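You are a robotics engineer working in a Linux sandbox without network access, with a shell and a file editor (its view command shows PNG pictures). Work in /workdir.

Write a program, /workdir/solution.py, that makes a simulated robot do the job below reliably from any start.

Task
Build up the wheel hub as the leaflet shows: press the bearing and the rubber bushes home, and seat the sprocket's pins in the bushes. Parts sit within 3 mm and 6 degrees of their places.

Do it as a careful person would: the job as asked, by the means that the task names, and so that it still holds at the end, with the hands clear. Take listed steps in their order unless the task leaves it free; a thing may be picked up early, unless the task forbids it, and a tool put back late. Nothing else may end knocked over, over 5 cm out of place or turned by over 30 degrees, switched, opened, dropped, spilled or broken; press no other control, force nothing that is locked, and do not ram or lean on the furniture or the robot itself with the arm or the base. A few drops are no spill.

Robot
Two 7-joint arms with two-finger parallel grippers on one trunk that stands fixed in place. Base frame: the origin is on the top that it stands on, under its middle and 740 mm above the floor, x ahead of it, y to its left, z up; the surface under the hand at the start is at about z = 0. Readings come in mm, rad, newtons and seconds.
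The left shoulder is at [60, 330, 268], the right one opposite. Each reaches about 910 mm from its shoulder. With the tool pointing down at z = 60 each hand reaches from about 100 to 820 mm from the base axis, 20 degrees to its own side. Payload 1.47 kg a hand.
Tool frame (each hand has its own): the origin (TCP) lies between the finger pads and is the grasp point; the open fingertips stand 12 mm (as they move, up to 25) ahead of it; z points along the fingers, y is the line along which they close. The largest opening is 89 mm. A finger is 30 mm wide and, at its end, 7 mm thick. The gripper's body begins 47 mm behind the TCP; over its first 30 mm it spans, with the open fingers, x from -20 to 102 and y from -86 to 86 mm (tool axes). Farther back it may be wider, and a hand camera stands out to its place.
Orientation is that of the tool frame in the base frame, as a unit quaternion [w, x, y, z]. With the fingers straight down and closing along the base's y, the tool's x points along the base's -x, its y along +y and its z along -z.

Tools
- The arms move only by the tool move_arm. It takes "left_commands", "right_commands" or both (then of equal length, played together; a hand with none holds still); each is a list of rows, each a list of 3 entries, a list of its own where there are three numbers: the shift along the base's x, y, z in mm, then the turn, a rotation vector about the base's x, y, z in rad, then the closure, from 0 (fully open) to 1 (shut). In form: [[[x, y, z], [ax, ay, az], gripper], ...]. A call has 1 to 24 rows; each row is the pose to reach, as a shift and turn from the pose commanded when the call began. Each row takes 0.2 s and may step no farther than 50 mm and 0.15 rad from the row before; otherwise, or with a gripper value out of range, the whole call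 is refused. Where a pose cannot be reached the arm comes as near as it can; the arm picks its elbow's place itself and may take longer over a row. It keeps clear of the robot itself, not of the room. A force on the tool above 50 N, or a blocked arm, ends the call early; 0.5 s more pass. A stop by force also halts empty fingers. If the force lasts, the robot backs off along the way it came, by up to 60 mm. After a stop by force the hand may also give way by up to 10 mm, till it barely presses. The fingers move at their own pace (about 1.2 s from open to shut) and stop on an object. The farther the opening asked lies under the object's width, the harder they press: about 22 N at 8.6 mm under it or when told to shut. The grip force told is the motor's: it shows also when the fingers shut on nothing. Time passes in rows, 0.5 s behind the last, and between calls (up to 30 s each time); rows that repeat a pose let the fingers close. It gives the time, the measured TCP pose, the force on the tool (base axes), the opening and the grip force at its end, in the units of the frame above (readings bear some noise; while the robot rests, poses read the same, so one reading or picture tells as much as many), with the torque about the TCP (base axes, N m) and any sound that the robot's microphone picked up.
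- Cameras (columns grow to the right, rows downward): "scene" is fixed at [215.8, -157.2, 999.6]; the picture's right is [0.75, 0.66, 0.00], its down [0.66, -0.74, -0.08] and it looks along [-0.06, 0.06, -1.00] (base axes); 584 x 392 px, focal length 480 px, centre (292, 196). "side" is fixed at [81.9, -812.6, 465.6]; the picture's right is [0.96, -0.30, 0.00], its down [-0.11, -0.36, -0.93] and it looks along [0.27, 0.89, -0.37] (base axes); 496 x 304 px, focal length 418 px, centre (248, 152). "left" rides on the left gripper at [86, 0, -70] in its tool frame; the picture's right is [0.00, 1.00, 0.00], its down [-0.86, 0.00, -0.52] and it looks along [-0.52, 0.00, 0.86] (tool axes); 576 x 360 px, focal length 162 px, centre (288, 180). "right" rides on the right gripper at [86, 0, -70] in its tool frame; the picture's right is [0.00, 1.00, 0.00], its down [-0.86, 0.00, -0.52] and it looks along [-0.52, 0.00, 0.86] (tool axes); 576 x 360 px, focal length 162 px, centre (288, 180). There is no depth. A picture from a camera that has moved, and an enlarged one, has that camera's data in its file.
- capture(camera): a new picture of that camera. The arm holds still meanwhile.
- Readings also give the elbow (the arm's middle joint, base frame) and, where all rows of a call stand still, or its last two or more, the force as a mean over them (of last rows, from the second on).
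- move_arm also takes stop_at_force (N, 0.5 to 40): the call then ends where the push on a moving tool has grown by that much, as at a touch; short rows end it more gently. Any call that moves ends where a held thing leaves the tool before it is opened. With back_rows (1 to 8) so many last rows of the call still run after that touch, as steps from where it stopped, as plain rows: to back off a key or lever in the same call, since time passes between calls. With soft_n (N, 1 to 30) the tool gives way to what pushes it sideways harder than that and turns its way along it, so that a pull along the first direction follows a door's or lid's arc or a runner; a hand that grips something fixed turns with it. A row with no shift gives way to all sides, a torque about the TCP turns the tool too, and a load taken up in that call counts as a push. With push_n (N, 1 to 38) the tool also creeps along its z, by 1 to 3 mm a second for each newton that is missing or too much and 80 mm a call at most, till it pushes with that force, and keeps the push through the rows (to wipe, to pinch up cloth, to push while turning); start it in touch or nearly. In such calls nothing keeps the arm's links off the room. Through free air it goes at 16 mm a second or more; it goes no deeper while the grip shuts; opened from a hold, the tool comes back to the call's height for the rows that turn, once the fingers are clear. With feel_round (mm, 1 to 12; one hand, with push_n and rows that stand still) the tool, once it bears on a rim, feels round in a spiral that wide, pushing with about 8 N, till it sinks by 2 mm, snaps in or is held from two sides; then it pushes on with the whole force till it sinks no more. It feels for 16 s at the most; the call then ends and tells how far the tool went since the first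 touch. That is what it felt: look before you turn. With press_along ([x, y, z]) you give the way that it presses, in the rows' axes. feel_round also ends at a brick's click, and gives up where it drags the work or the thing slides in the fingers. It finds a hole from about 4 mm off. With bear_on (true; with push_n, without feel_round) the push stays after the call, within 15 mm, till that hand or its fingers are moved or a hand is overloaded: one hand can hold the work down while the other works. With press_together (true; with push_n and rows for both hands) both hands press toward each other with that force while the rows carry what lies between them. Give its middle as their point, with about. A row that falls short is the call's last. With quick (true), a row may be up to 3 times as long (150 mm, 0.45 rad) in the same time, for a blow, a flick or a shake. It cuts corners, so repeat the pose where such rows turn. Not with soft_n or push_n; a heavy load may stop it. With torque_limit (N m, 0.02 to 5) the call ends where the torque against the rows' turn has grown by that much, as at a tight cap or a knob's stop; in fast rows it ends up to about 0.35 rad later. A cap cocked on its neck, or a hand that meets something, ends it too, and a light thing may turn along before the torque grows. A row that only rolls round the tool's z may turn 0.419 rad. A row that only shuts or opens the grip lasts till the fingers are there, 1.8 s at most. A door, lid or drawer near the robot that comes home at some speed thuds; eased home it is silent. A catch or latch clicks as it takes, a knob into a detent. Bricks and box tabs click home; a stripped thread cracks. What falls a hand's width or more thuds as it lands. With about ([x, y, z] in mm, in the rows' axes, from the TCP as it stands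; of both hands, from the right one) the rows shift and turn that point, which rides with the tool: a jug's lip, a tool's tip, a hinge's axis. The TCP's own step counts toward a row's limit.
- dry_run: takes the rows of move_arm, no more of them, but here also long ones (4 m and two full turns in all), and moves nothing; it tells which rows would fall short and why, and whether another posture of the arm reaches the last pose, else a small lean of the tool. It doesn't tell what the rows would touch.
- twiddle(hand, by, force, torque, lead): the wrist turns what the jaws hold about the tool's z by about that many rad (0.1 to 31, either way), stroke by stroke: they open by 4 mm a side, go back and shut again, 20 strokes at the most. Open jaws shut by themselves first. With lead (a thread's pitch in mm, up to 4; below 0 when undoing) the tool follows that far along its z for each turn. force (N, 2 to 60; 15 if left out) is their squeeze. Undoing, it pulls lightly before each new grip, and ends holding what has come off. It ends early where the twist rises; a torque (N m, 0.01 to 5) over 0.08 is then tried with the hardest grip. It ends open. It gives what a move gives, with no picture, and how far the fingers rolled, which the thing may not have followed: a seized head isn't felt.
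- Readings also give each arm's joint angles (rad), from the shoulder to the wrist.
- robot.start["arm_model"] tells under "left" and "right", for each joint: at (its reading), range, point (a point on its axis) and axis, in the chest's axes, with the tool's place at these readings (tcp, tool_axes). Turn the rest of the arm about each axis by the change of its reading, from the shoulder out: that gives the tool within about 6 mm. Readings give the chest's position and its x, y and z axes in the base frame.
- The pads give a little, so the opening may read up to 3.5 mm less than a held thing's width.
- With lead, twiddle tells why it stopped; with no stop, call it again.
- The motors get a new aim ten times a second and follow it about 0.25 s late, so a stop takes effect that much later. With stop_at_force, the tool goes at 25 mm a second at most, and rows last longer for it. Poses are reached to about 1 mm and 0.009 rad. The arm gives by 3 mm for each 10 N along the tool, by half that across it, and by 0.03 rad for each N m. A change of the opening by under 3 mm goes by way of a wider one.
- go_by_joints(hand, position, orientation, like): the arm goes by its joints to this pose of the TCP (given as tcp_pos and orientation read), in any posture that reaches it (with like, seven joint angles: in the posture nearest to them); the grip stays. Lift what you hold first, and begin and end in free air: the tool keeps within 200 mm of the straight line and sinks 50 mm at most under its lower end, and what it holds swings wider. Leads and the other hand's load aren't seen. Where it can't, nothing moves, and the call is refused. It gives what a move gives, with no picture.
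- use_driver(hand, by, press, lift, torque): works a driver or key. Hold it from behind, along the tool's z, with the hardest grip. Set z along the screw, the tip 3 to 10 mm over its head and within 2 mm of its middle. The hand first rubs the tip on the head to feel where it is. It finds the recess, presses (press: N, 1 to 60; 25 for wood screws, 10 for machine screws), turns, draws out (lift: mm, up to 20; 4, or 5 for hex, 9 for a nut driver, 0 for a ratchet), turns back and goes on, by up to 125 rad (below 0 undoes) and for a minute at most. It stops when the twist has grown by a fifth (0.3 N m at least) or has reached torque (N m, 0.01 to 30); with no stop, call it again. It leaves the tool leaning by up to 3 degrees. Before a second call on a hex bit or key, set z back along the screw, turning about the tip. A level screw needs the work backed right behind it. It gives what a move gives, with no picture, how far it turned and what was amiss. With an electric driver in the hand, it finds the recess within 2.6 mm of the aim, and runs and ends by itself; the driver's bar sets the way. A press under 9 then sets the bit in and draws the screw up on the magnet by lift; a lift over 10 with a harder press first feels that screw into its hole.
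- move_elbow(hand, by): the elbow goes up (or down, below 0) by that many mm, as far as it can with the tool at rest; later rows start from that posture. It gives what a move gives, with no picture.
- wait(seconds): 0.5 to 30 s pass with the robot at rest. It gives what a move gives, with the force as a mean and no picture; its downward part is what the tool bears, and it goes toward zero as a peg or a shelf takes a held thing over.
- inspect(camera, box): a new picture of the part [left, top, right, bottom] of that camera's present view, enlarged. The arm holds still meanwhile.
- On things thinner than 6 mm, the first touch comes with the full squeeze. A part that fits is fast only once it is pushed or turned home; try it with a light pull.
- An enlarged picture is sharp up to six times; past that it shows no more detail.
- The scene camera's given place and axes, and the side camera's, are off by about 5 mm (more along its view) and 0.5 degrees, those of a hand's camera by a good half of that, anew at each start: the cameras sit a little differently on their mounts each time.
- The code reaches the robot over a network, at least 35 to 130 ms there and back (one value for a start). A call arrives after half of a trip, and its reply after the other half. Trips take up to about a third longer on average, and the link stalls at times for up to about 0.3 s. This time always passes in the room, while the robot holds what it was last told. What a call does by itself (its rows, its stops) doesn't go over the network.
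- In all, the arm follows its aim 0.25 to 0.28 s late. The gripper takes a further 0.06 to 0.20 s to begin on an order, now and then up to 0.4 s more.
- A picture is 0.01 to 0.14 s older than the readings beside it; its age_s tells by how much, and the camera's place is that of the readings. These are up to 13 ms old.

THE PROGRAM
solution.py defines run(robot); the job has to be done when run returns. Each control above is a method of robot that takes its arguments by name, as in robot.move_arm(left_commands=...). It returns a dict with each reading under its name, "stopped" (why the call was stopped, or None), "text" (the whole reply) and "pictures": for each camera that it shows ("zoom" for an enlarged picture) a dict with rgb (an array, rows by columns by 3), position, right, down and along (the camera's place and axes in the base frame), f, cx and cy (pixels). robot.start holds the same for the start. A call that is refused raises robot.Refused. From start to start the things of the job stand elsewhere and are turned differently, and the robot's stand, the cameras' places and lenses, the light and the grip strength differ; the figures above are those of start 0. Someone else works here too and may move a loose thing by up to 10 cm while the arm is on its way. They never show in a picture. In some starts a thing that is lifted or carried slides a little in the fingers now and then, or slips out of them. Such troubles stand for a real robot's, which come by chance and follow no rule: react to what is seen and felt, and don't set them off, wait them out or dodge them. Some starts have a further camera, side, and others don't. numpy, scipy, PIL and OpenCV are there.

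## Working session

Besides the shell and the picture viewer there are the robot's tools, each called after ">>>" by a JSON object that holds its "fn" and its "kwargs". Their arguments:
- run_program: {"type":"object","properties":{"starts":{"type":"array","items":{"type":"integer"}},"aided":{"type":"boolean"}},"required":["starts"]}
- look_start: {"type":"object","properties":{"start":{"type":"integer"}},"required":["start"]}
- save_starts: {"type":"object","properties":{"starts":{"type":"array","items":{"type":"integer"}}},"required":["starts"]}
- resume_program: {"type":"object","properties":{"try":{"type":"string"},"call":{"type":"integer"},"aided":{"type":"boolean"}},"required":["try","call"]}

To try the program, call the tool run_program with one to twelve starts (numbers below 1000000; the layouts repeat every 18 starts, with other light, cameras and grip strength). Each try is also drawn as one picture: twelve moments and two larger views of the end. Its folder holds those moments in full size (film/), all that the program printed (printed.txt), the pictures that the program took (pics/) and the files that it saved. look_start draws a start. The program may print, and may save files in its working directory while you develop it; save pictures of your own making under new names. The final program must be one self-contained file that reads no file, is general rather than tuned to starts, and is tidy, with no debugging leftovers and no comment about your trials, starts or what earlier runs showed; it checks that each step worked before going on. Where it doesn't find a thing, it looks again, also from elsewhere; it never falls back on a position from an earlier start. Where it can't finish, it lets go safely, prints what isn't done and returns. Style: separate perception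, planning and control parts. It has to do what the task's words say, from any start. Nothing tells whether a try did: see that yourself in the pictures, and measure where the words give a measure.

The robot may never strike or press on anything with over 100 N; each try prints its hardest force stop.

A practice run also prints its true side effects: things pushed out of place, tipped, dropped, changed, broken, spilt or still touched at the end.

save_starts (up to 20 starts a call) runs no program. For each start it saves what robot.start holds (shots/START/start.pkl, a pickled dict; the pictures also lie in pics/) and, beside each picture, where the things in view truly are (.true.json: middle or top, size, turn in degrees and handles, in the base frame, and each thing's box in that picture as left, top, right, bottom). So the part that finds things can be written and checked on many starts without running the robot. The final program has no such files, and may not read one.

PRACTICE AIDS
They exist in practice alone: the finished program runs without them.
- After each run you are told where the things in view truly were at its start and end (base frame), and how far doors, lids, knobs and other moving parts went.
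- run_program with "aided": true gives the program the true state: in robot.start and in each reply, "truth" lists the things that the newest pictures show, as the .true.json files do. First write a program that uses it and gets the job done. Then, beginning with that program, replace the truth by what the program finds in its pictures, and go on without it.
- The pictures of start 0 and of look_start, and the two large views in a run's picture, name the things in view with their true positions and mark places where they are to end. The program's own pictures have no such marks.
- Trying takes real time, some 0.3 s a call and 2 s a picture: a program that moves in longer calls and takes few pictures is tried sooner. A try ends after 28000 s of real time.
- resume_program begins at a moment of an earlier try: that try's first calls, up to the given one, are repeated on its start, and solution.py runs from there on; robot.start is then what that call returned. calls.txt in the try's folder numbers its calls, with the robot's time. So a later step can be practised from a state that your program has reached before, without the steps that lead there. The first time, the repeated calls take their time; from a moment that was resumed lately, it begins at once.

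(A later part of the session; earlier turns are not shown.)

```bash
cd /workdir; cat src/d_find.py src/f_arms.py
```

```text
# ======================================================================================
# Perception: finding the parts
# ======================================================================================

# The circles by which a flat-topped part is first spotted: (height, radius) of those round
# its axis, and (height, radius, pitch, angle from the part's yaw) of its four holes.
RINGS = {"hub": [(56.0, 55.9), (56.0, SEAT_RADIUS)],
         "sprocket": [(42.0, BOSS_TOP_RADIUS), (42.0, 8.35), (PLATE_TOP, COLLAR_RADIUS)],
         "bearing": [(10.0, SEAL_RADII[0]), (10.0, SEAL_RADII[1]), (9.0, 16.0)]}
HOLES = {"hub": (56.0, POCKET_RADIUS, PITCH, 0.0), "sprocket": (PLATE_TOP, HOLE_RADIUS, HOLE_PITCH, QUARTER / 2)}
LEAST_SCORE = {"hub": 0.45, "sprocket": 0.52, "bearing": 0.62, "bush": 0.58, "tube": 0.55}


def polar_grid(radius, cell):
    ticks = np.arange(-int(radius / cell) - 2, int(radius / cell) + 3) * cell
    x, y = np.meshgrid(ticks, ticks)
    return np.hypot(x, y), np.arctan2(y, x)


def ring_map(field, radius, cell):
    """How well the edges round each cell form a circle of this radius."""
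    distance, angle = polar_grid(radius, cell)
    band = np.maximum(0, 1 - np.abs(distance - radius) / (1.2 * cell))
    kernels = [(band * wave(2 * angle) / band.sum()).astype(np.float32) for wave in (np.cos, np.sin)]
    return sum(cv2.filter2D(field[..., k], -1, kernels[k]) for k in (0, 1))


def band_mean(image, inner, outer, cell):
    distance, _ = polar_grid(outer, cell)
    band = ((distance >= inner) & (distance <= outer)).astype(np.float32)
    return cv2.filter2D(image, -1, band / band.sum())


def pooled(views, grid, z, measure):
    """The mean of a map over the pictures that show each cell."""
    total, count = 0.0, 0.0
    for view in views:
        shown = view.covers(grid, z)
        if shown.any():
            total, count = total + measure(view) * shown, count + shown
    return total / (count + 0.05) + np.zeros(grid.shape, np.float32)


def spot_flat(views, grid, kind, most):
    """Likely poses of the hub, the sprocket or the bearing."""
    def rings(z, radius):
        return pooled(views, grid, z, lambda view: ring_map(edge_field(view.from_above(grid, z)), radius, grid.cell))

    score = sum(rings(z, radius) for z, radius in RINGS[kind]) / len(RINGS[kind])
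    yaws = np.zeros(grid.shape)
    if kind in HOLES:
        z, radius, pitch, phase = HOLES[kind]
        holes, best = rings(z, radius).astype(np.float32), np.full(grid.shape, -1.0)
        for yaw in np.linspace(0, QUARTER, 36, endpoint=False):
            offsets = pitch / grid.cell * ray(yaw + phase + QUARTER * np.arange(4))
            four = sum(cv2.warpAffine(holes, np.array([[1, 0, -dx], [0, 1, -dy]]), grid.shape[::-1]) for dx, dy, _ in offsets) / 4
            yaws, best = np.where(four > best, yaw, yaws), np.maximum(four, best)
        score = (score + best) / 2
    return [standing(kind, place, yaws[row, column]) for place, row, column in grid.peaks(score, 0.1, 12, most)]


def spot_blobs(views, grid, kind, most, heights=(13.0,), under=None):
    """Places of things with the colour and about the size of a small part: red for the bearing, else dark.
    If the parts under them are given, only at heights at which they can rest."""
    def contrast(view, z):
        tone = view.from_above(grid, z)
        likeness = tone[..., 0] - tone[..., 1] if kind == "bearing" else -tone.max(2)
        core = {"bearing": 13, "sprocket": 6}.get(kind, 9)
        return band_mean(likeness, 0, core, grid.cell) - band_mean(likeness, core + 6, core + 12, grid.cell)

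    maps = np.array([pooled(views, grid, z, lambda view: contrast(view, z)) for z in heights])
    if under is not None:
        maps *= np.array([can_rest(grid.points(z), under) for z in heights])
    return [at_height(place, heights[maps[:, row, column].argmax()])
            for place, row, column in grid.peaks(maps.max(0), 0.08, 10, most)]


def ground(points, parts):
    """Height of what lies under the points: the table or the top of a part."""
    tops = [part.top * (np.linalg.norm((points - part.p)[..., :2], axis=-1) < SIZE[part.kind][0] + 2) for part in parts]
    return np.max(tops + [np.zeros(points.shape[:-1])], 0)


def can_rest(points, parts):
    """Whether the middle of a small part could be there: on what lies under it, or sunk into a hole of it."""
    return np.abs(points[..., 2] - ground(points, parts) - 3) < 19


def colour_at(views, points, percentile=50):
    """The colour of the points, over the pictures that show them."""
    seen = []
    for view in views:
        uv = view.project(points)
        seen.append(sample(view.rgb, uv)[view.sees(uv) & ~view.hidden(points, view.screens, 1.0)])
    seen = np.concatenate(seen)
    return np.percentile(seen, percentile, 0) if len(seen) else np.full(3, np.nan)


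def right_colour(views, part):
    """The bearing has a red seal; a bush and the tube are darker than what lies round them."""
    radius, _, height = SIZE[part.kind]
    if part.kind == "bearing":
        end = np.copysign(height / 2, part.pose.local(views[0].camera.p)[2])
        seal, race = (colour_at(views, part.pose.apply(arc(r, end)[0])) + 5 for r in (11.0, 14.4))
        return bool(seal[0] / seal[1] > 1.15 * race[0] / race[1])
    if part.kind in ("bush", "tube"):
        core = part.pose.apply(np.linspace(-0.35, 0.2, 12)[:, None] * height * UP)
        around = arc(radius + 12, part.p[2], part.p)[0]
        return bool(colour_at(views, core, 20).max() < 0.85 * colour_at(views, around).max())
    return True


def showing(views, point):
    return [view for view in views if view.sees(view.project(point), 6) and view.camera.local(point)[2] > 20
            and not view.hidden(point[None], view.screens, 0.0)[0]]


def credible(views, part):
    return part if part and part.score > LEAST_SCORE[part.kind] and right_colour(views, part) else None


def settle(views, guess, span, others=()):
    """The part fitted near a guess of its place, or None if the pictures don't bear it out."""
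    views = showing(views, guess.p)
    if not views:
        return None
    play = (30, 30, 0, 0, 0, 0.3 if guess.kind in HOLES or guess.fallen else 0)
    return credible(views, fit(views, slide_onto(views, [guess], span, others=others), play, others=others))


def best_of(parts):
    return max((part for part in parts if part), key=lambda part: part.score, default=None)


def find_flat(views, grid, kind, others=()):
    return best_of(settle(views, guess, 3, others) for guess in spot_flat(views, grid, kind, 4))


def find_dark(views, grid, others=(), most=16):
    """Bushes and tubes, the clearest first."""
    found = []
    for place in spot_blobs(views, grid, "bush", most + 8 * len(others)):
        if any(apart(place, other.p) < SIZE[other.kind][0] + 4 for other in others):
            continue
        part = best_of(settle(views, standing(kind, place), 9, others) for kind in ("bush", "tube"))
        if part and all(apart(part.p, other.p) > 12 for other in found):
            found.append(part)
    return sorted(found, key=lambda part: -part.score)


def find_parts(views, grid, assembly):
    """All the loose parts that the pictures show."""
    parts = []
    for kind in ("sprocket", "bearing"):
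        if all(part.kind != kind for part in assembly):
            parts += filter(None, [find_flat(views, grid, kind, assembly + parts)])
    return parts + find_dark(views, grid, assembly + parts)


def fit_any_way(views, kind, place):
    """The part near a place, whichever way its axis points. The sprocket's place is that of its bore's mouth."""
    def match(part, shifts):
        edges = [(view, *(column[::3 if geared else 2] for column in outline(part, view.camera.p))) for view in views]
        return np.mean([edge_match(view, view.project(points + shifts[:, None]), across(view, points, tangents)[1]).mean(1)
                        for view, points, tangents in edges], 0)

    views, geared = showing(views, place), kind == "sprocket"
    mouth = SIZE[kind][2] / 2 * geared
    ticks = np.arange(-6.0, 6.1, 2.0)
    shifts = np.stack(np.meshgrid(ticks, ticks, ticks), -1).reshape(-1, 3)
    guesses = []
    for lean in np.radians(np.arange(0, 43, 7) if geared else np.arange(0, 91, 15)) if views else ():
        span = np.pi if lean > 1.5 else 2 * np.pi
        for direction in np.linspace(0, span, int(span * np.sin(lean) / (0.14 if geared else 0.28)) + 1, endpoint=False):
            part = Part(kind, leaning(place, direction, lean) @ upright(-mouth * UP))
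            total = match(part, shifts) - 10.0 * (part.foot + shifts[:, 2] < -4 - 8 * geared)
            guesses.append(Part(kind, part.pose.shifted(shifts[total.argmax()]), total.max()))
    fits = []
    for part in sorted(guesses, key=lambda part: -part.score)[:4]:
        for reaches in ((3.5, 2.0), (1.5, 0.8)):
            if geared:
                twists = [Part(kind, part.pose @ upright(ORIGIN.p, yaw)) for yaw in np.linspace(0, QUARTER, 45, endpoint=False)]
                part = max(twists, key=lambda twist: match(twist, ORIGIN.p[None])[0])
            part = fit(views, [part], (5, 5, 5, 0.3, 0.3, 0.1 * geared), part.pose.R, reaches=reaches)
        fits.append(part)
    return best_of(part for part in fits if np.linalg.norm(part.pose.apply(mouth * UP) - place) < 16)


def find_strays(views, grid, kind, others, clear, hints=()):
    """Parts in any pose that aren't among the others, however faint. clear tells where one could be."""
    def rests(part):
        return kind == "sprocket" or can_rest(part.p, others) and -5 < part.foot < ground(part.p, others) + 4

    def distinct(part, other):
        return np.linalg.norm(part.p - other.p) > (13 if "bearing" in (kind, other.kind) else 18)

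    views = [view.behind([solid for other in others for solid in part_solids(other)]) for view in views]
    if kind == "sprocket":
        places = spot_blobs(views, grid, kind, 40, np.arange(40.0, 106.0, 8.0))
    else:
        places = spot_blobs(views, grid, kind, 60, (8.0, 14.0, 21.0, 29.0, 52.0, 60.0, 67.0, 74.0), others)
    fits = [fit_any_way(views, kind, place) for place in [*hints, *filter(clear, places)][:12]]
    return [part for part in fits if part and clear(part.p) and rests(part) and right_colour(views, part)
            and all(distinct(part, other) for other in others)]


def confirm(view, part, others):
    """A part seen again from near by; a dark one that stands may prove to be of the other kind."""
    kinds = ("bush", "tube") if part.kind in ("bush", "tube") and not part.fallen else (part.kind,)
    guesses = [Part(kind, part.pose.shifted((SIZE[kind][2] - SIZE[part.kind][2]) / 2 * UP)) for kind in kinds]
    return best_of(settle([view], guess, 6 if part.fallen else 12, others) for guess in guesses)


def fit_in_hand(view, part):
    """The fingers square a part to their pads, but it may slide and swing between them."""
    closing = view.tool.R[:, 1]
    axes = np.array([np.cross(closing, UP), closing, UP]).T
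    if part.kind == "sprocket":
        twists = [Pose(part.p, turn(angle * UP) @ part.pose.R) for angle in np.radians(np.arange(-15, 16, 3))]
        return best_of(fit([view], [Part(part.kind, pose)], (3, 1.5, 3, 0.02, 0.06, 0.2), axes) for pose in twists)
    swings = [Pose(part.p, turn(angle * closing) @ part.pose.R) for angle in np.radians([0, -8, 8, -16, 16])]
    guesses = [slide_onto([view], [Part(part.kind, pose)], 8, axes.T[1:]) for pose in swings]
    return best_of(fit([view], guess, (3, 2, 5, 0, 0.15, 0), axes) for guess in guesses)


def tube_face(view, tube):
    """How much lighter the tube's end face shows than its bore; the hub's empty bore has no such ring."""
    middle, around = at_height(tube.p, tube.top), ray(np.arange(36) * np.pi / 18)
    bore, *face = (sample(view.tone, view.project(middle + radius * around)).mean(-1) for radius in (5.0, 6.7, 7.4))
    return np.median(np.max(face, 0) - bore)


def is_seated(views, part):
    """Whether the part is in its place in the hub, at whatever height it has come to rest."""
    if part.kind == "tube":
        return any(tube_face(view, part) > 0.22 for view in views)
    wall = Cylinder(upright(at_height(part.p, 0)), 70, 0, HUB_TOP - 2.5)
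    walled = [view.behind([wall]) for view in views]
    play = (0.5, 0.5, 3, 0, 0, 0.05 * (part.kind == "sprocket"))
    seen = best_of(fit(walled, [replace(part, pose=part.pose.shifted(up * UP))], play) for up in (0, 2, 4, 7, 10, 14))
    return seen.score > 0.62 and seen.p[2] > part.p[2] - 2


# ======================================================================================
# Control: the arms and their cameras
# ======================================================================================

NATURAL_JOINTS = [0.0, -0.5, 0.0, 2.0, 0.0, 1.5, 0.0]      # elbow up, shoulder and wrist in the middle of their ranges


class Setback(Exception):
    """A step didn't work out; it can be tried again. If it has lost a part, place tells about where."""

    def __init__(self, reason, place=None):
        super().__init__(reason)
        self.place = place


class Arms:
    """The robot's calls, in terms of poses."""

    def __init__(self, robot):
        self.robot = robot
        self.reading = robot.start
        self.opening = {hand: self.gap(hand) for hand in HANDS}
        self.load = dict.fromkeys(HANDS)
        self.mount = {hand: Mount() for hand in HANDS}
        self.lens = {}

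    def pose(self, hand):
        w, x, y, z = self.reading[hand + "_orientation"]
        return Pose(np.array(self.reading[hand + "_tcp_pos"], float), Rotation.from_quat([x, y, z, w]).as_matrix())

    def aim(self, hand):
        """The present pose, with the yaw counted as the last joint has turned."""
        aim = Aim.of(self.pose(hand))
        turned = aim.arm_heading(hand) + SIDE[hand] * self.reading[hand + "_joint angles"][6]
        return replace(aim, yaw=turned + wrap(aim.yaw - turned))

    def gap(self, hand):
        return float(self.reading[hand + "_finger_gap"])

    def side_force(self, hand):
        return at_height(self.reading[hand + "_contact_force"], 0)

    def rows(self, hand, poses, base):
        closure = float(np.clip(1 - self.opening[hand] / FULL_GAP, 0, 1))
        return [[(pose.p - base.p).tolist(), rotvec(pose.R @ base.R.T).tolist(), closure] for pose in poses]

    def call(self, tool, **arguments):
        """One call, whose readings are kept; gives why it was stopped, if it was."""
        try:
            reply = self.reading = getattr(self.robot, tool)(**arguments)
        except self.robot.Refused as refusal:
            raise Setback(f"{tool} was refused: {refusal}") from refusal
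        for hand, load in self.load.items():
            if load and (self.gap(hand) < 0.5 * load.width or "left the" in str(reply["stopped"])):
                self.load[hand] = None
                raise Setback(f"the {load.kind} slipped out of the {hand} hand", load.at(self.pose(hand)).p)
        return reply["stopped"]

    def send(self, commands, **options):
        return self.call("move_arm", **{hand + "_commands": rows for hand, rows in commands.items()}, **options)

    def follow(self, paths, rest=2, **options):
        """Run through poses that are a row apart, with one hand or both."""
        count = max(len(path) for path in paths.values()) + rest
        paths = {hand: path + [path[-1]] * (count - len(path)) for hand, path in paths.items()}
        bases = {hand: self.pose(hand) for hand in paths}
        for first in range(0, count, 22):
            pieces = {hand: path[first:first + 22] for hand, path in paths.items()}
            stopped = self.send({hand: self.rows(hand, pieces[hand], bases[hand]) for hand in paths}, **options)
            if stopped:
                return stopped
            bases = {hand: piece[-1] for hand, piece in pieces.items()}
        return None

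    def line(self, hand, goal, step=30.0, rest=2, **options):
        """Straight to a pose nearby."""
        start = self.pose(hand)
        shift, swing = goal.p - start.p, rotvec(goal.R @ start.R.T)
        count = int(max(np.linalg.norm(shift) / step, np.linalg.norm(swing) / 0.12)) + 1
        poses = [Pose(start.p + share * shift, turn(share * swing) @ start.R) for share in np.linspace(0, 1, count + 1)[1:]]
        return self.follow({hand: poses}, rest, **options)

    def settle(self, hand, goal, within=0.6):
        """To a pose nearby, corrected till the hand is really there."""
        stopped = self.line(hand, goal, 12.0)
        for _ in range(3):
            now = self.pose(hand)
            if stopped or (apart(now.p, goal.p) < within and abs(now.p[2] - goal.p[2]) < 1.2):
                break
            stopped = self.line(hand, Pose(now.p + 0.65 * (goal.p - now.p), goal.R), rest=1)
        if stopped or np.linalg.norm(self.pose(hand).p - goal.p) > 4:
            raise Setback(f"the {hand} hand didn't get to its place")

    def feel_to(self, hand, goal, force, step=4.0):
        """Slowly to a pose, till something is touched; tells whether it was."""
        return bool(self.line(hand, goal, step, rest=1, stop_at_force=force))

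    def bear_down(self, hand, force, aside=ORIGIN.p, **options):
        self.send({hand: self.rows(hand, [upright(aside)] * 5, ORIGIN)}, push_n=force, press_along=[0, 0, -1], **options)

    def ease_in(self, hand):
        """Under a light push, give way to a rim that presses the held part sideways."""
        aside = ORIGIN.p
        for _ in range(5):
            self.bear_down(hand, 3.5, aside)
            if np.linalg.norm(self.side_force(hand)) < 1.4:
                break
            aside = 0.7 * unit(self.side_force(hand))

    def fingers(self, hand, opening):
        self.opening[hand] = opening
        self.send({hand: self.rows(hand, [ORIGIN] * 2, ORIGIN)})

    def lift_elbow(self, hand):
        """The arm lets its elbow drift sideways as it works; this puts it back on top."""
        self.call("move_elbow", hand=hand, by=150)

    def wound_up(self, hand):
        """Whether the shoulder or the wrist has come round to its far side, near the joints' ends."""
        angles = self.reading[hand + "_joint angles"]
        return max(abs(angles[2]), abs(angles[4])) > 1.7 or angles[5] < 0

    def unwind(self, hand, pose):
        x, y, z, w = Rotation.from_matrix(pose.R).as_quat().tolist()
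        self.call("go_by_joints", hand=hand, position=pose.p.tolist(), orientation=[w, x, y, z], like=NATURAL_JOINTS)

    def reaches(self, hand, corners):
        """Whether the arm could go by these corners."""
        poses = trace(hand, corners, 120.0, 0.6)[-24:]
        try:
            reply = self.robot.dry_run(**{hand + "_commands": self.rows(hand, poses, self.pose(hand))})
        except self.robot.Refused:
            return False
        return not any("fall short" in key and value for key, value in reply.items())

    def whole_view(self, hand):
        """The hand camera's picture at the start, with the camera's pose in the tool's frame."""
        if hand not in self.lens:
            view = View(self.robot.capture(camera=hand)["pictures"][hand], self.mount[hand])
            self.lens[hand] = view, self.pose(hand).inverse() @ view.given
        return self.lens[hand]

    def picture(self, hand, box):
        """An enlarged picture of a box, given in shares of the hand camera's view."""
        whole, in_tool = self.whole_view(hand)
        pixels = np.round(np.array(box) * np.tile(whole.size, 2)).astype(int).tolist()
        picture = self.robot.inspect(camera=hand, box=pixels)["pictures"]["zoom"]
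        return HandView(picture, self.mount[hand], self.pose(hand), in_tool, self.gap(hand))

    def look(self, hand, point, radius):
        """An enlarged picture of what lies within radius of a point."""
        whole, in_tool = self.whole_view(hand)
        camera = self.pose(hand) @ in_tool
        v = camera.local(point + radius * np.r_[ray(np.arange(12) * np.pi / 6), [UP / 3, -UP / 3]])
        shares = (whole.centre + whole.f * v[:, :2] / np.maximum(v[:, 2:], 10)) / whole.size
        low, high = np.clip(shares.min(0), 0, 1), np.clip(shares.max(0), 0, 1)
        half = np.clip((high - low).max(), 1 / 6, 1) / 2
        middle = np.clip((low + high) / 2, half, 1 - half)
        return self.picture(hand, np.r_[middle - half, middle + half])
```

```bash
cd /workdir; cat src/e_plan.py
```

```text
# ======================================================================================
# Planning
# ======================================================================================

SIDE = {"left": 1.0, "right": -1.0}
FULL_GAP = 89.0
SAFE_HEIGHT = 340.0     # of the TCP, over everything that stands on the bench
MOST_ROLL = 2.3         # of the last joint; beyond it the elbow swings out
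GRIP_DEPTH = {"tube": 12.0, "bearing": 6.0, "bush": 11.0, "sprocket": 15.0}     # fingertips under the top
STANDOFF = 50.0         # from which a part is looked at before it is taken
ALL_YAWS = np.radians(np.arange(0, 360, 15))
TILTS = np.radians([0, 12, -12, 20, -20, 28, -30, -42])
STEEPEST = (-1.2, 0.6)  # tilts with which the hand can come down to the table
DETOUR = 5.0            # cost of putting a part down to take it anew
HOPELESS = 25.0         # a cost from which on a way isn't tried
AHEAD = Grid((230, -700), (750, 700), 15.0)     # where other things stand on the bench


@dataclass(frozen=True)
class Aim:
    """A pose of the tool in which the fingers close along a level line."""
    p: np.ndarray
    yaw: float
    tilt: float = 0.0

    @classmethod
    def of(cls, pose):
        yaw = heading(pose.R[:, 1]) + QUARTER
        return cls(pose.p, yaw, float(np.arctan2(-pose.R[:, 2] @ ray(yaw), -pose.R[2, 2])))

    @property
    def pose(self):
        return Pose(self.p, tool_axes(self.yaw, self.tilt))

    def back(self, by):
        return replace(self, p=self.p - by * self.pose.R[:, 2])

    def at(self, z):
        return replace(self, p=at_height(self.p, z))

    def arm_heading(self, hand):
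        return heading(self.back(150).p - SHOULDER[hand])

    def roll(self, hand):
        """How far the hand is turned from the plane of its arm."""
        return wrap(self.yaw - self.arm_heading(hand))

    def within_roll(self, hand):
        """The same pose, with the yaw counted the way that the last joint can turn."""
        return replace(self, yaw=self.arm_heading(hand) + self.roll(hand))


@dataclass(frozen=True)
class Load:
    """A part in the hand, with its pose in the tool's frame."""
    kind: str
    pose: Pose

    def at(self, tool):
        return Part(self.kind, tool @ self.pose)

    @property
    def endwise(self):
        return abs(self.pose.R[1, 2]) > 0.7

    @property
    def width(self):
        return SIZE[self.kind][2] if self.endwise else grip_width(self.kind)

    @property
    def tilt(self):
        """The tilt of the tool at which the part is upright."""
        return QUARTER if self.endwise else wrap(np.arctan2(-self.pose.R[0, 2], -self.pose.R[2, 2]), np.pi)

    @property
    def contact(self):
        """Length of the line along which the pads bear on the part."""
        radius, _, height = SIZE[self.kind]
        along = np.arange(NUT_TOP if self.kind == "sprocket" else 1.5, height - 1, 0.5) - height / 2
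        line = self.pose.p + np.arange(-radius, radius, 0.5)[:, None] * UP if self.endwise else self.pose.apply(along[:, None] * UP)
        return 0.5 * np.sum((np.abs(line[:, 0]) < 15) & (line[:, 2] < fingertip(self.width)))

    def aim(self, p, yaw, tilt):
        """The tool that holds the part's middle at p."""
        return Aim(p - tool_axes(yaw, tilt) @ self.pose.p, yaw, tilt)

    def overhang(self, tool):
        """How far the part stands out under the fingertips."""
        return lowest_tip(tool, self.width) - self.at(tool).foot


@dataclass(frozen=True)
class Way:
    """A way to do something: with which hand, in what pose, and how wide its fingers stand."""
    cost: float
    hand: str
    aim: Aim
    gap: float


def grip_width(kind):
    return 2 * (BOSS_RADIUS if kind == "sprocket" else SIZE[kind][0])


def lowest_tip(tool, gap):
    return tool.apply([[x, 0, fingertip(gap)] for x in (-15, 15)])[:, 2].min()


def footprint(part):
    radius, _, height = SIZE[part.kind]
    return HUB_FLANGE if part.kind == "hub" else np.hypot(radius, height / 2) if part.fallen else radius


@lru_cache(maxsize=None)
def hand_surface(gap):
    solids = hand_solids(ORIGIN, gap)
    return np.concatenate([solid.surface(6 if k < 6 else 12) for k, solid in enumerate(solids)])


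class Scene:
    """What is known of the bench: the hub with what sits in it, the loose parts, and
    everything else as a cloud of points."""

    def __init__(self):
        self.hub = None
        self.seated = []        # poses in the hub's frame
        self.loose = []
        self.cloud = np.zeros((0, 3))
        self.unseen = np.zeros((0, 3))
        self.tree = cKDTree(self.unseen)
        self.failures = []      # ways that didn't work out
        self.searched = []      # places where a close look found nothing

    def assembly(self):
        return [self.hub, *carried(self.seated, self.hub.pose)]

    def parts(self):
        return self.loose + (self.assembly() if self.hub else [])

    def free_slots(self, kind):
        """The places in the hub, in its frame, that wait for a part of this kind."""
        places = PITCH * ray(QUARTER * np.arange(4)) if kind == "bush" else [ORIGIN.p]
        slots = [standing(kind, place, floor=HOME[kind] - self.hub.p[2]) for place in places]
        return [slot for slot in slots if all(np.linalg.norm(slot.p - part.p) > 1 for part in self.seated)]

    def in_hub(self, slot):
        return carried([slot], self.hub.pose)[0]

    def stock(self, kind):
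        """The clearest loose parts of a kind, as many as are still needed at most."""
        parts = sorted((part for part in self.loose if part.kind == kind), key=lambda part: -part.score)
        return parts[:len(self.free_slots(kind))]

    def doubted(self, parts):
        """The parts, the clearest first; one counts for less where a close look has found nothing."""
        parts = [replace(part, score=part.score - 0.15 * sum(apart(part.p, place) < 12 for place in self.searched)) for part in parts]
        return sorted(parts, key=lambda part: -part.score)

    def lacks(self, kind):
        return len(self.stock(kind)) < len(self.free_slots(kind))

    def add(self, part):
        """A part that has been found: in a place of its own in the hub, or loose."""
        for slot in self.free_slots(part.kind):
            sunk = part.top < HUB_TOP if part.kind == "tube" else part.foot < RIM[part.kind] - 2
            if sunk and part.pose.lean < 0.6 and apart(part.p, self.in_hub(slot).p) < 4:
                self.seated.append(slot)
                return
        self.loose.append(part)
        self.explain([part])

    def clear(self, place):
        """Whether a place has nothing tall right over it, and isn't in the robot."""
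        return (self.tree.query(at_height(place, max(place[2] + 30, 60)))[0] > 16
                and all(solid.distance(place) > 3 for solid in POST + ARM_BASES))

    def map_obstacles(self, clouds):
        """Keep the raised points that are neither the robot's nor a part's. clouds: (view, points in its frame)."""
        clouds = [(view, view.camera.apply(points)) for view, points in clouds]
        self.unseen = unseen_space(clouds, AHEAD)
        points = np.concatenate([points for _, points in clouds])
        for solid in POST:
            points = points[solid.distance(points) > 15]
        for shoulder in SHOULDER.values():
            points = points[np.hypot(*(points - shoulder)[:, :2].T) > np.interp(points[:, 2], [120, 220], [85, 170])]
        cells, counts = np.unique(np.round(points / 5).astype(int), axis=0, return_counts=True)
        self.cloud = 5.0 * cells[counts > 1]
        self.explain(self.parts())

    def explain(self, parts):
        """Take the points of these parts out of the obstacles, and stand the rest on the table."""
        for part in parts:
            self.cloud, self.unseen = (points[np.hypot(*(points - part.p)[:, :2].T) > footprint(part) + 12]
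                                       for points in (self.cloud, self.unseen))
        if len(self.cloud):
            self.cloud = self.cloud[cKDTree(self.cloud).query_ball_point(self.cloud, 13, return_length=True) >= 8]
        columns = [self.cloud - drop * UP for drop in np.arange(0, TALLEST, 10)]
        self.tree = cKDTree(np.unique(np.concatenate([self.unseen] + [column[column[:, 2] > 0] for column in columns]), axis=0))

    def room(self, tool, gap, load=None, touching=()):
        """How much nearer the hand and its load could safely come to anything, up to 30 mm.
        Parts that they are meant to touch don't count."""
        points = tool.apply(hand_surface(int(round(gap))))
        room = points[np.abs(tool.local(points)[:, 2]) > 30, 2].min() - 8
        if load:
            points = np.concatenate([points] + [solid.surface(8) for solid in part_solids(load.at(tool))])
        room = min(room, self.tree.query(points, distance_upper_bound=45)[0].min() - 12)
        solids = [(solid, 6) for solid in POST + ARM_BASES]
        solids += [(solid, 3) for part in self.parts() if all(apart(part.p, other.p) > 1 for other in touching)
                   for solid in part_solids(part)]
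        for solid, margin in solids:
            if solid.distance(tool.p) < 220:
                room = min(room, solid.distance(points).min() - margin)
        return float(min(room, 30.0))


def arm_room(hand, tool):
    """How far the arm is from being folded right up, or from meeting the other one's shoulder."""
    wrist, other = np.array([0, 0, -WRIST_BACK]), SHOULDER[OTHER[hand]]
    x, y, z = tool.local(SHOULDER[hand]) - wrist
    return min(np.hypot(np.hypot(x, y) - WRIST_OFFSET, z) - 135,
               apart(tool.apply(wrist), other) - 180, apart(tool.apply(CAMERA), other) - 120)


def cramped(room):
    """Cost of having only this much room."""
    return max(0.0, 20 - room) / 8 + (10 - 2 * room if room < 0 else 0.0)


def awkward(hand, aim):
    """Cost of a posture: a wrist near its stop, a folded or stretched arm, a reach across."""
    reach, roll = apart(aim.back(150).p, SHOULDER[hand]), abs(aim.roll(hand))
    return (8 * max(0.0, roll - MOST_ROLL + 0.3) + 0.1 * roll + 3 * abs(aim.tilt) + cramped(arm_room(hand, aim.pose))
            + max(0.0, reach - 560) / 40 + max(0.0, -SIDE[hand] * aim.p[1]) / 250)


def rate(scene, aims, gaps, touching=(), hands=HANDS):
    """The ways to come down to these aims, the cheapest first. The fingers stand as wide as there is room for."""
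    def effort(hand, aim):
        failed = [way.aim for way in scene.failures if way.hand == hand and apart(way.aim.p, aim.p) < 40]
        again = sum(4 * np.exp(-4 * wrap(aim.yaw - other.yaw) ** 2 - 30 * (aim.tilt - other.tilt) ** 2) for other in failed)
        return max(awkward(hand, aim), awkward(hand, aim.back(STANDOFF))) + again

    ways = []
    for aim in aims:
        efforts = {hand: effort(hand, aim) for hand in hands}
        for gap in gaps if min(efforts.values()) < HOPELESS else ():
            room = min(scene.room(aim.back(by).pose, gap, touching=touching) for by in (0, STANDOFF))
            ways += [Way(cramped(room) + (gaps[0] - gap) / 15 + efforts[hand], hand, aim.within_roll(hand), gap) for hand in hands]
            if room > 8:
                break
    return cheapest(ways)


def cheapest(ways, now=None):
    """The ways that are worth trying, in order; from a pose that the hand has now, turning costs too."""
    return sorted((way for way in ways if way.cost < HOPELESS),
                  key=lambda way: way.cost + (0.3 * abs(way.aim.yaw - now.yaw) if now else 0))


def tips_at(place, corner, yaw, tilt, gap):
    """The tool with the middle of its fingertips over a place and their lowest corner at this height."""
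    aim = Aim(place - tool_axes(yaw, tilt)[:, 2] * fingertip(gap), yaw, tilt)
    return aim.at(aim.p[2] + corner - lowest_tip(aim.pose, gap))


def grip_aim(part, yaw, tilt):
    """The tool round a standing part, with the fingers clear of what it stands on."""
    floor = part.foot + (NUT_TOP if part.kind == "sprocket" else 0)
    corner = max(part.top - GRIP_DEPTH[part.kind] - 6 * abs(np.sin(tilt)), floor + 2.5)
    return tips_at(part.p - np.sign(tilt) * 6 * np.cos(tilt) * ray(yaw), corner, yaw, tilt, grip_width(part.kind))


def held(part, tool):
    return Load(part.kind, tool.inverse() @ part.pose)


def fits_in(load):
    """Whether a part held like this can be put into the hub."""
    overhang = load.overhang(Aim(ORIGIN.p, 0.0, load.tilt).pose)
    return abs(load.tilt) < STEEPEST[1] and overhang > (17.0 if load.kind == "tube" else 3.2)


def stands_up(load):
    """Whether a part held like this can be stood on the table."""
    return STEEPEST[0] < load.tilt < STEEPEST[1] and load.overhang(Aim(ORIGIN.p, 0.0, load.tilt).pose) > 0.5


def placings(scene, load, home, hands=HANDS, yaws=ALL_YAWS):
    """Ways to put a held part into its place in the hub."""
    if not fits_in(load):
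        return []
    aims = [load.aim(home.p, yaw, load.tilt) for yaw in yaws]
    aims = [aim.at(aim.p[2] + max(0.0, HUB_TOP + 1.5 - lowest_tip(aim.pose, load.width))) for aim in aims]
    return rate(scene, aims, [load.width + 12], scene.assembly(), hands)


def grasps(scene, part, home):
    """Ways to take a standing part, with the cost of then getting it to its place."""
    def least(ways, hand):
        return min((way.cost for way in ways if way.hand == hand), default=HOPELESS)

    width, ways, direct = grip_width(part.kind), [], HOPELESS
    for tilt in TILTS if part.kind != "sprocket" else TILTS[:5]:
        if ways and ways[0].cost < 6 * abs(tilt):
            break
        onward = placings(scene, held(part, grip_aim(part, 0.0, tilt).pose), home, yaws=ALL_YAWS[::2])
        direct = min(direct, *(least(onward, hand) for hand in HANDS))
        ways = cheapest(ways + [replace(way, cost=way.cost + min(least(onward, way.hand), direct + DETOUR)) for way in
                                rate(scene, [grip_aim(part, yaw, tilt) for yaw in ALL_YAWS], [width + 22, width + 10], [part])])
    return ways


def rescues(scene, part):
    """Ways to take a part that lies or leans: by its sides so that it can be stood up, or
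    any way, to lay it where there is more room."""
    radius, ways = SIZE[part.kind][0], []
    if part.kind == "sprocket":
        direction = heading(part.pose.R[:, 2])
        tipping = leaning(part.p, direction, part.pose.lean) @ upright(part.p, direction).inverse()
        grips = [grip_aim(Part(part.kind, upright(part.p)), direction + half, tilt) for half in (0, np.pi) for tilt in TILTS[:5]]
        return rate(scene, [Aim.of(tipping @ grip.pose) for grip in grips], [62, 50], [part])
    quarters = (0, 2, 1, 3) if part.pose.lean > 1.25 else (0, 2)
    corners = {max(2.5, round(part.p[2] - depth)) for depth in (radius - 3, radius / 2, 2, -3, -8)}
    for yaw, tilt in product(heading(part.pose.R[:, 2]) + QUARTER * np.array(quarters), np.radians([0, 14, -14, 28, -28, 35, -42])):
        options = []
        for along, corner in product(range(-24, 25, 2), corners):
            aim = tips_at(part.p + along * ray(yaw), corner, yaw, tilt, grip_width(part.kind))
            load = held(part, aim.pose)
            if load.contact > 5 and aim.pose.local(part.p)[2] > -5:
                options.append((max(0, 14 - load.contact) / 2 + abs(along) / 20 + 2 * DETOUR * (not stands_up(load)), aim, load))
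        options.sort(key=lambda option: option[0])
        for cost, aim, load in options[:4] + options[4::len(options) // 8 + 1]:
            rated = rate(scene, [aim], [load.width + 18, load.width + 8], [part])
            ways += [replace(way, cost=way.cost + cost) for way in rated]
    return cheapest(ways)


def pressings(scene, home):
    """Ways to press on a part with the shut fingertips. Tilted, they bear with an edge, beside its bore."""
    aims = []
    for tilt in TILTS[:3]:
        tip = np.array([np.sign(tilt) * (15 - SIZE[home.kind][1]), 0, fingertip(0)])
        aims += [Aim(home.p - tool_axes(yaw, tilt) @ tip, yaw, tilt) for yaw in ALL_YAWS]
    aims = [aim.at(aim.p[2] + home.top - lowest_tip(aim.pose, 0)) for aim in aims]
    return rate(scene, aims, [0.0], scene.assembly())


def lookouts(scene, hand, place, height):
    """Poses from which the camera looks down on a place."""
    return rate(scene, [Aim(at_height(place - 20 * ray(yaw), height), yaw) for yaw in ALL_YAWS], [FULL_GAP], hands=[hand])


def lookouts_round(scene, hand, place, lowest=140):
    """Three ways to look down on a place, turned well apart."""
    def cost(triple):
        return sum(way.cost for way in triple) + 6 * np.linalg.norm(ray([way.aim.yaw for way in triple]).mean(0))

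    best = {}
    for way in cheapest(replace(way, cost=way.cost + up / 20) for up in (0, 30, 70) for way in lookouts(scene, hand, place, lowest + up)):
        best.setdefault(round(wrap(way.aim.yaw), 2), way)
    return sorted(min(combinations(best.values(), 3), key=cost, default=()), key=lambda way: SIDE[hand] * way.aim.yaw)


def trace(hand, corners, step=40.0, swing=0.13):
    """Poses from corner to corner, a row apart, that keep away from the arm's own foot."""
    poses = []
    for a, b in zip(corners, corners[1:]):
        nearest = min(230.0, apart(a.p, SHOULDER[hand]), apart(b.p, SHOULDER[hand]))
        length = max(np.linalg.norm(b.p - a.p) / step, np.hypot(b.yaw - a.yaw, b.tilt - a.tilt) / swing)
        shares = np.linspace(0, 1, 101)
        out = a.p + shares[:, None] * (b.p - a.p) - SHOULDER[hand]
        out[:, :2] *= np.maximum(1, nearest / np.hypot(*out[:, :2].T))[:, None]
        rows = np.r_[0, np.maximum(np.linalg.norm(np.diff(out, axis=0), axis=1) / step, length / 100).cumsum()]
        for share in np.interp(np.linspace(0, rows[-1], int(np.ceil(rows[-1] - 0.01)) + 1), rows, shares)[1:]:
            p = SHOULDER[hand] + [np.interp(share, shares, column) for column in out.T]
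            poses.append(Aim(p, a.yaw + share * (b.yaw - a.yaw), a.tilt + share * (b.tilt - a.tilt)).pose)
    return poses or [corners[-1].pose]


def route(scene, hand, start, goal, gap, load=None):
    """Corners of a way to the goal that keeps clear of everything."""
    def room_at(pose):
        return min(scene.room(pose, gap, load), arm_room(hand, pose) + 10)

    goal = goal.within_roll(hand)
    high = max(min(start.p[2], SAFE_HEIGHT), goal.p[2])
    heights = [z for z in (high, high + 30, high + 70, high + 130) if z < SAFE_HEIGHT] + [max(high, SAFE_HEIGHT)]
    middle = np.array([190.0, (start.p[1] + goal.p[1]) / 2 * 0.7, 0.0])
    wanted = min(15.0, room_at(start.pose), room_at(goal.pose)) - 1
    best, best_room = None, -np.inf
    for z in heights:
        a, b = start.at(z), goal.at(z)
        ways = [[a, b], [a, replace(a, p=b.p), b], [a, replace(b, p=a.p), b],
                [a, replace(a, p=at_height(middle, z)), replace(b, p=at_height(middle, z)), b]]
        for way in ways:
            corners, room = [start, *way, goal], np.inf
            for pose in trace(hand, corners, 22.0, 0.18):
                room = min(room, room_at(pose))
                if room <= best_room:
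                    break
            if room > best_room:
                best, best_room = corners, room
            if best_room >= wanted:
                return best
    return best


def survey_stations(shift):
    """Poses of both hands for the pictures of the whole bench, in groups of three for stereo."""
    groups = []
    for x, forward in ((385, -50), (75, 50)):
        group = []
        for dx, dy in ((0, 0), (forward, 0), (forward, 50)):
            aims = {}
            for hand, y in (("left", 100), ("right", -130 if x < 200 else -170)):
                yaw = -SIDE[hand] * np.radians(150)
                camera = np.array([x + dx, y + SIDE[hand] * dy, SAFE_HEIGHT]) + np.array(shift) * [1, SIDE[hand], 1]
                aims[hand] = Aim(camera - CAMERA[0] * ray(yaw), yaw)
            group.append(aims)
        groups.append(group)
    return groups


def parking(hand):
    return Aim(np.array([260.0, SIDE[hand] * 590, SAFE_HEIGHT + 80]), -SIDE[hand] * 0.2)


def past_load(aim, hub):
    """The pose drawn back so that the camera sees the hub past a wide part in the hand."""
    camera, along = aim.pose.apply(CAMERA), aim.pose.R[:, 2]
    seen = camera + along * (HUB_TOP - camera[2]) / along[2]
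    return replace(aim, p=aim.p + at_height(hub.p - seen, 0) + 6 * ray(aim.yaw))


def line_up(tool, load, home):
    """The pose of the tool, turned as little as can be, in which its load is at home."""
    axes = load.at(tool).pose.R
    axis = axes[:, 2] * np.sign(axes[2, 2])
    normal = np.cross(axis, UP)
    correction = turn(unit(normal) * np.arcsin(np.linalg.norm(normal)))
    if load.kind == "sprocket":
        correction = turn(wrap(home.pose.yaw - heading((correction @ axes)[:, 0]), QUARTER) * UP) @ correction
    return Pose(home.p - correction @ tool.R @ load.pose.p, correction @ tool.R)


def free_spots(scene, near, kind, most=4):
    """Places on the table with room all round them, where both hands can work."""
    places = Grid((130, -300), (370, 240), 15.0).points(5).reshape(-1, 3)
    solids = POST[:1] + ARM_BASES + [solid for part in scene.parts() for solid in part_solids(part)]
    gaps = np.min([scene.tree.query(places + 15 * UP)[0] - 15] + [solid.distance(places) for solid in solids], 0)
    folded = np.max([240 - np.linalg.norm((places - shoulder)[:, :2], axis=1) for shoulder in SHOULDER.values()], 0)
    costs = (np.maximum(0, 70 + SIZE[kind][0] - gaps) + np.maximum(0, folded)) / 10 + np.linalg.norm((places - near)[:, :2], axis=1) / 200
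    spots = []
    for k in np.argsort(costs):
        if len(spots) < most and gaps[k] > SIZE[kind][0] + 10 and all(apart(places[k], spot) > 50 for spot in spots):
            spots.append(places[k])
    return spots


def depositings(scene, hand, load, now):
    """Ways to put a held part on the table: upright if it can be stood up, else as it is."""
    for tilt in (load.tilt, now.tilt) if stands_up(load) else (now.tilt,):
        ways = []
        for order, spot in enumerate(free_spots(scene, now.p, load.kind)):
            aims = [load.aim(spot, yaw, tilt) for yaw in ALL_YAWS]
            aims = [aim.at(aim.p[2] - min(load.at(aim.pose).foot, lowest_tip(aim.pose, load.width) - 1)) for aim in aims]
            ways += [replace(way, cost=way.cost + order / 2) for way in rate(scene, aims, [load.width + 16], hands=[hand])]
        if cheapest(ways):
            return cheapest(ways, now)
    return []
```

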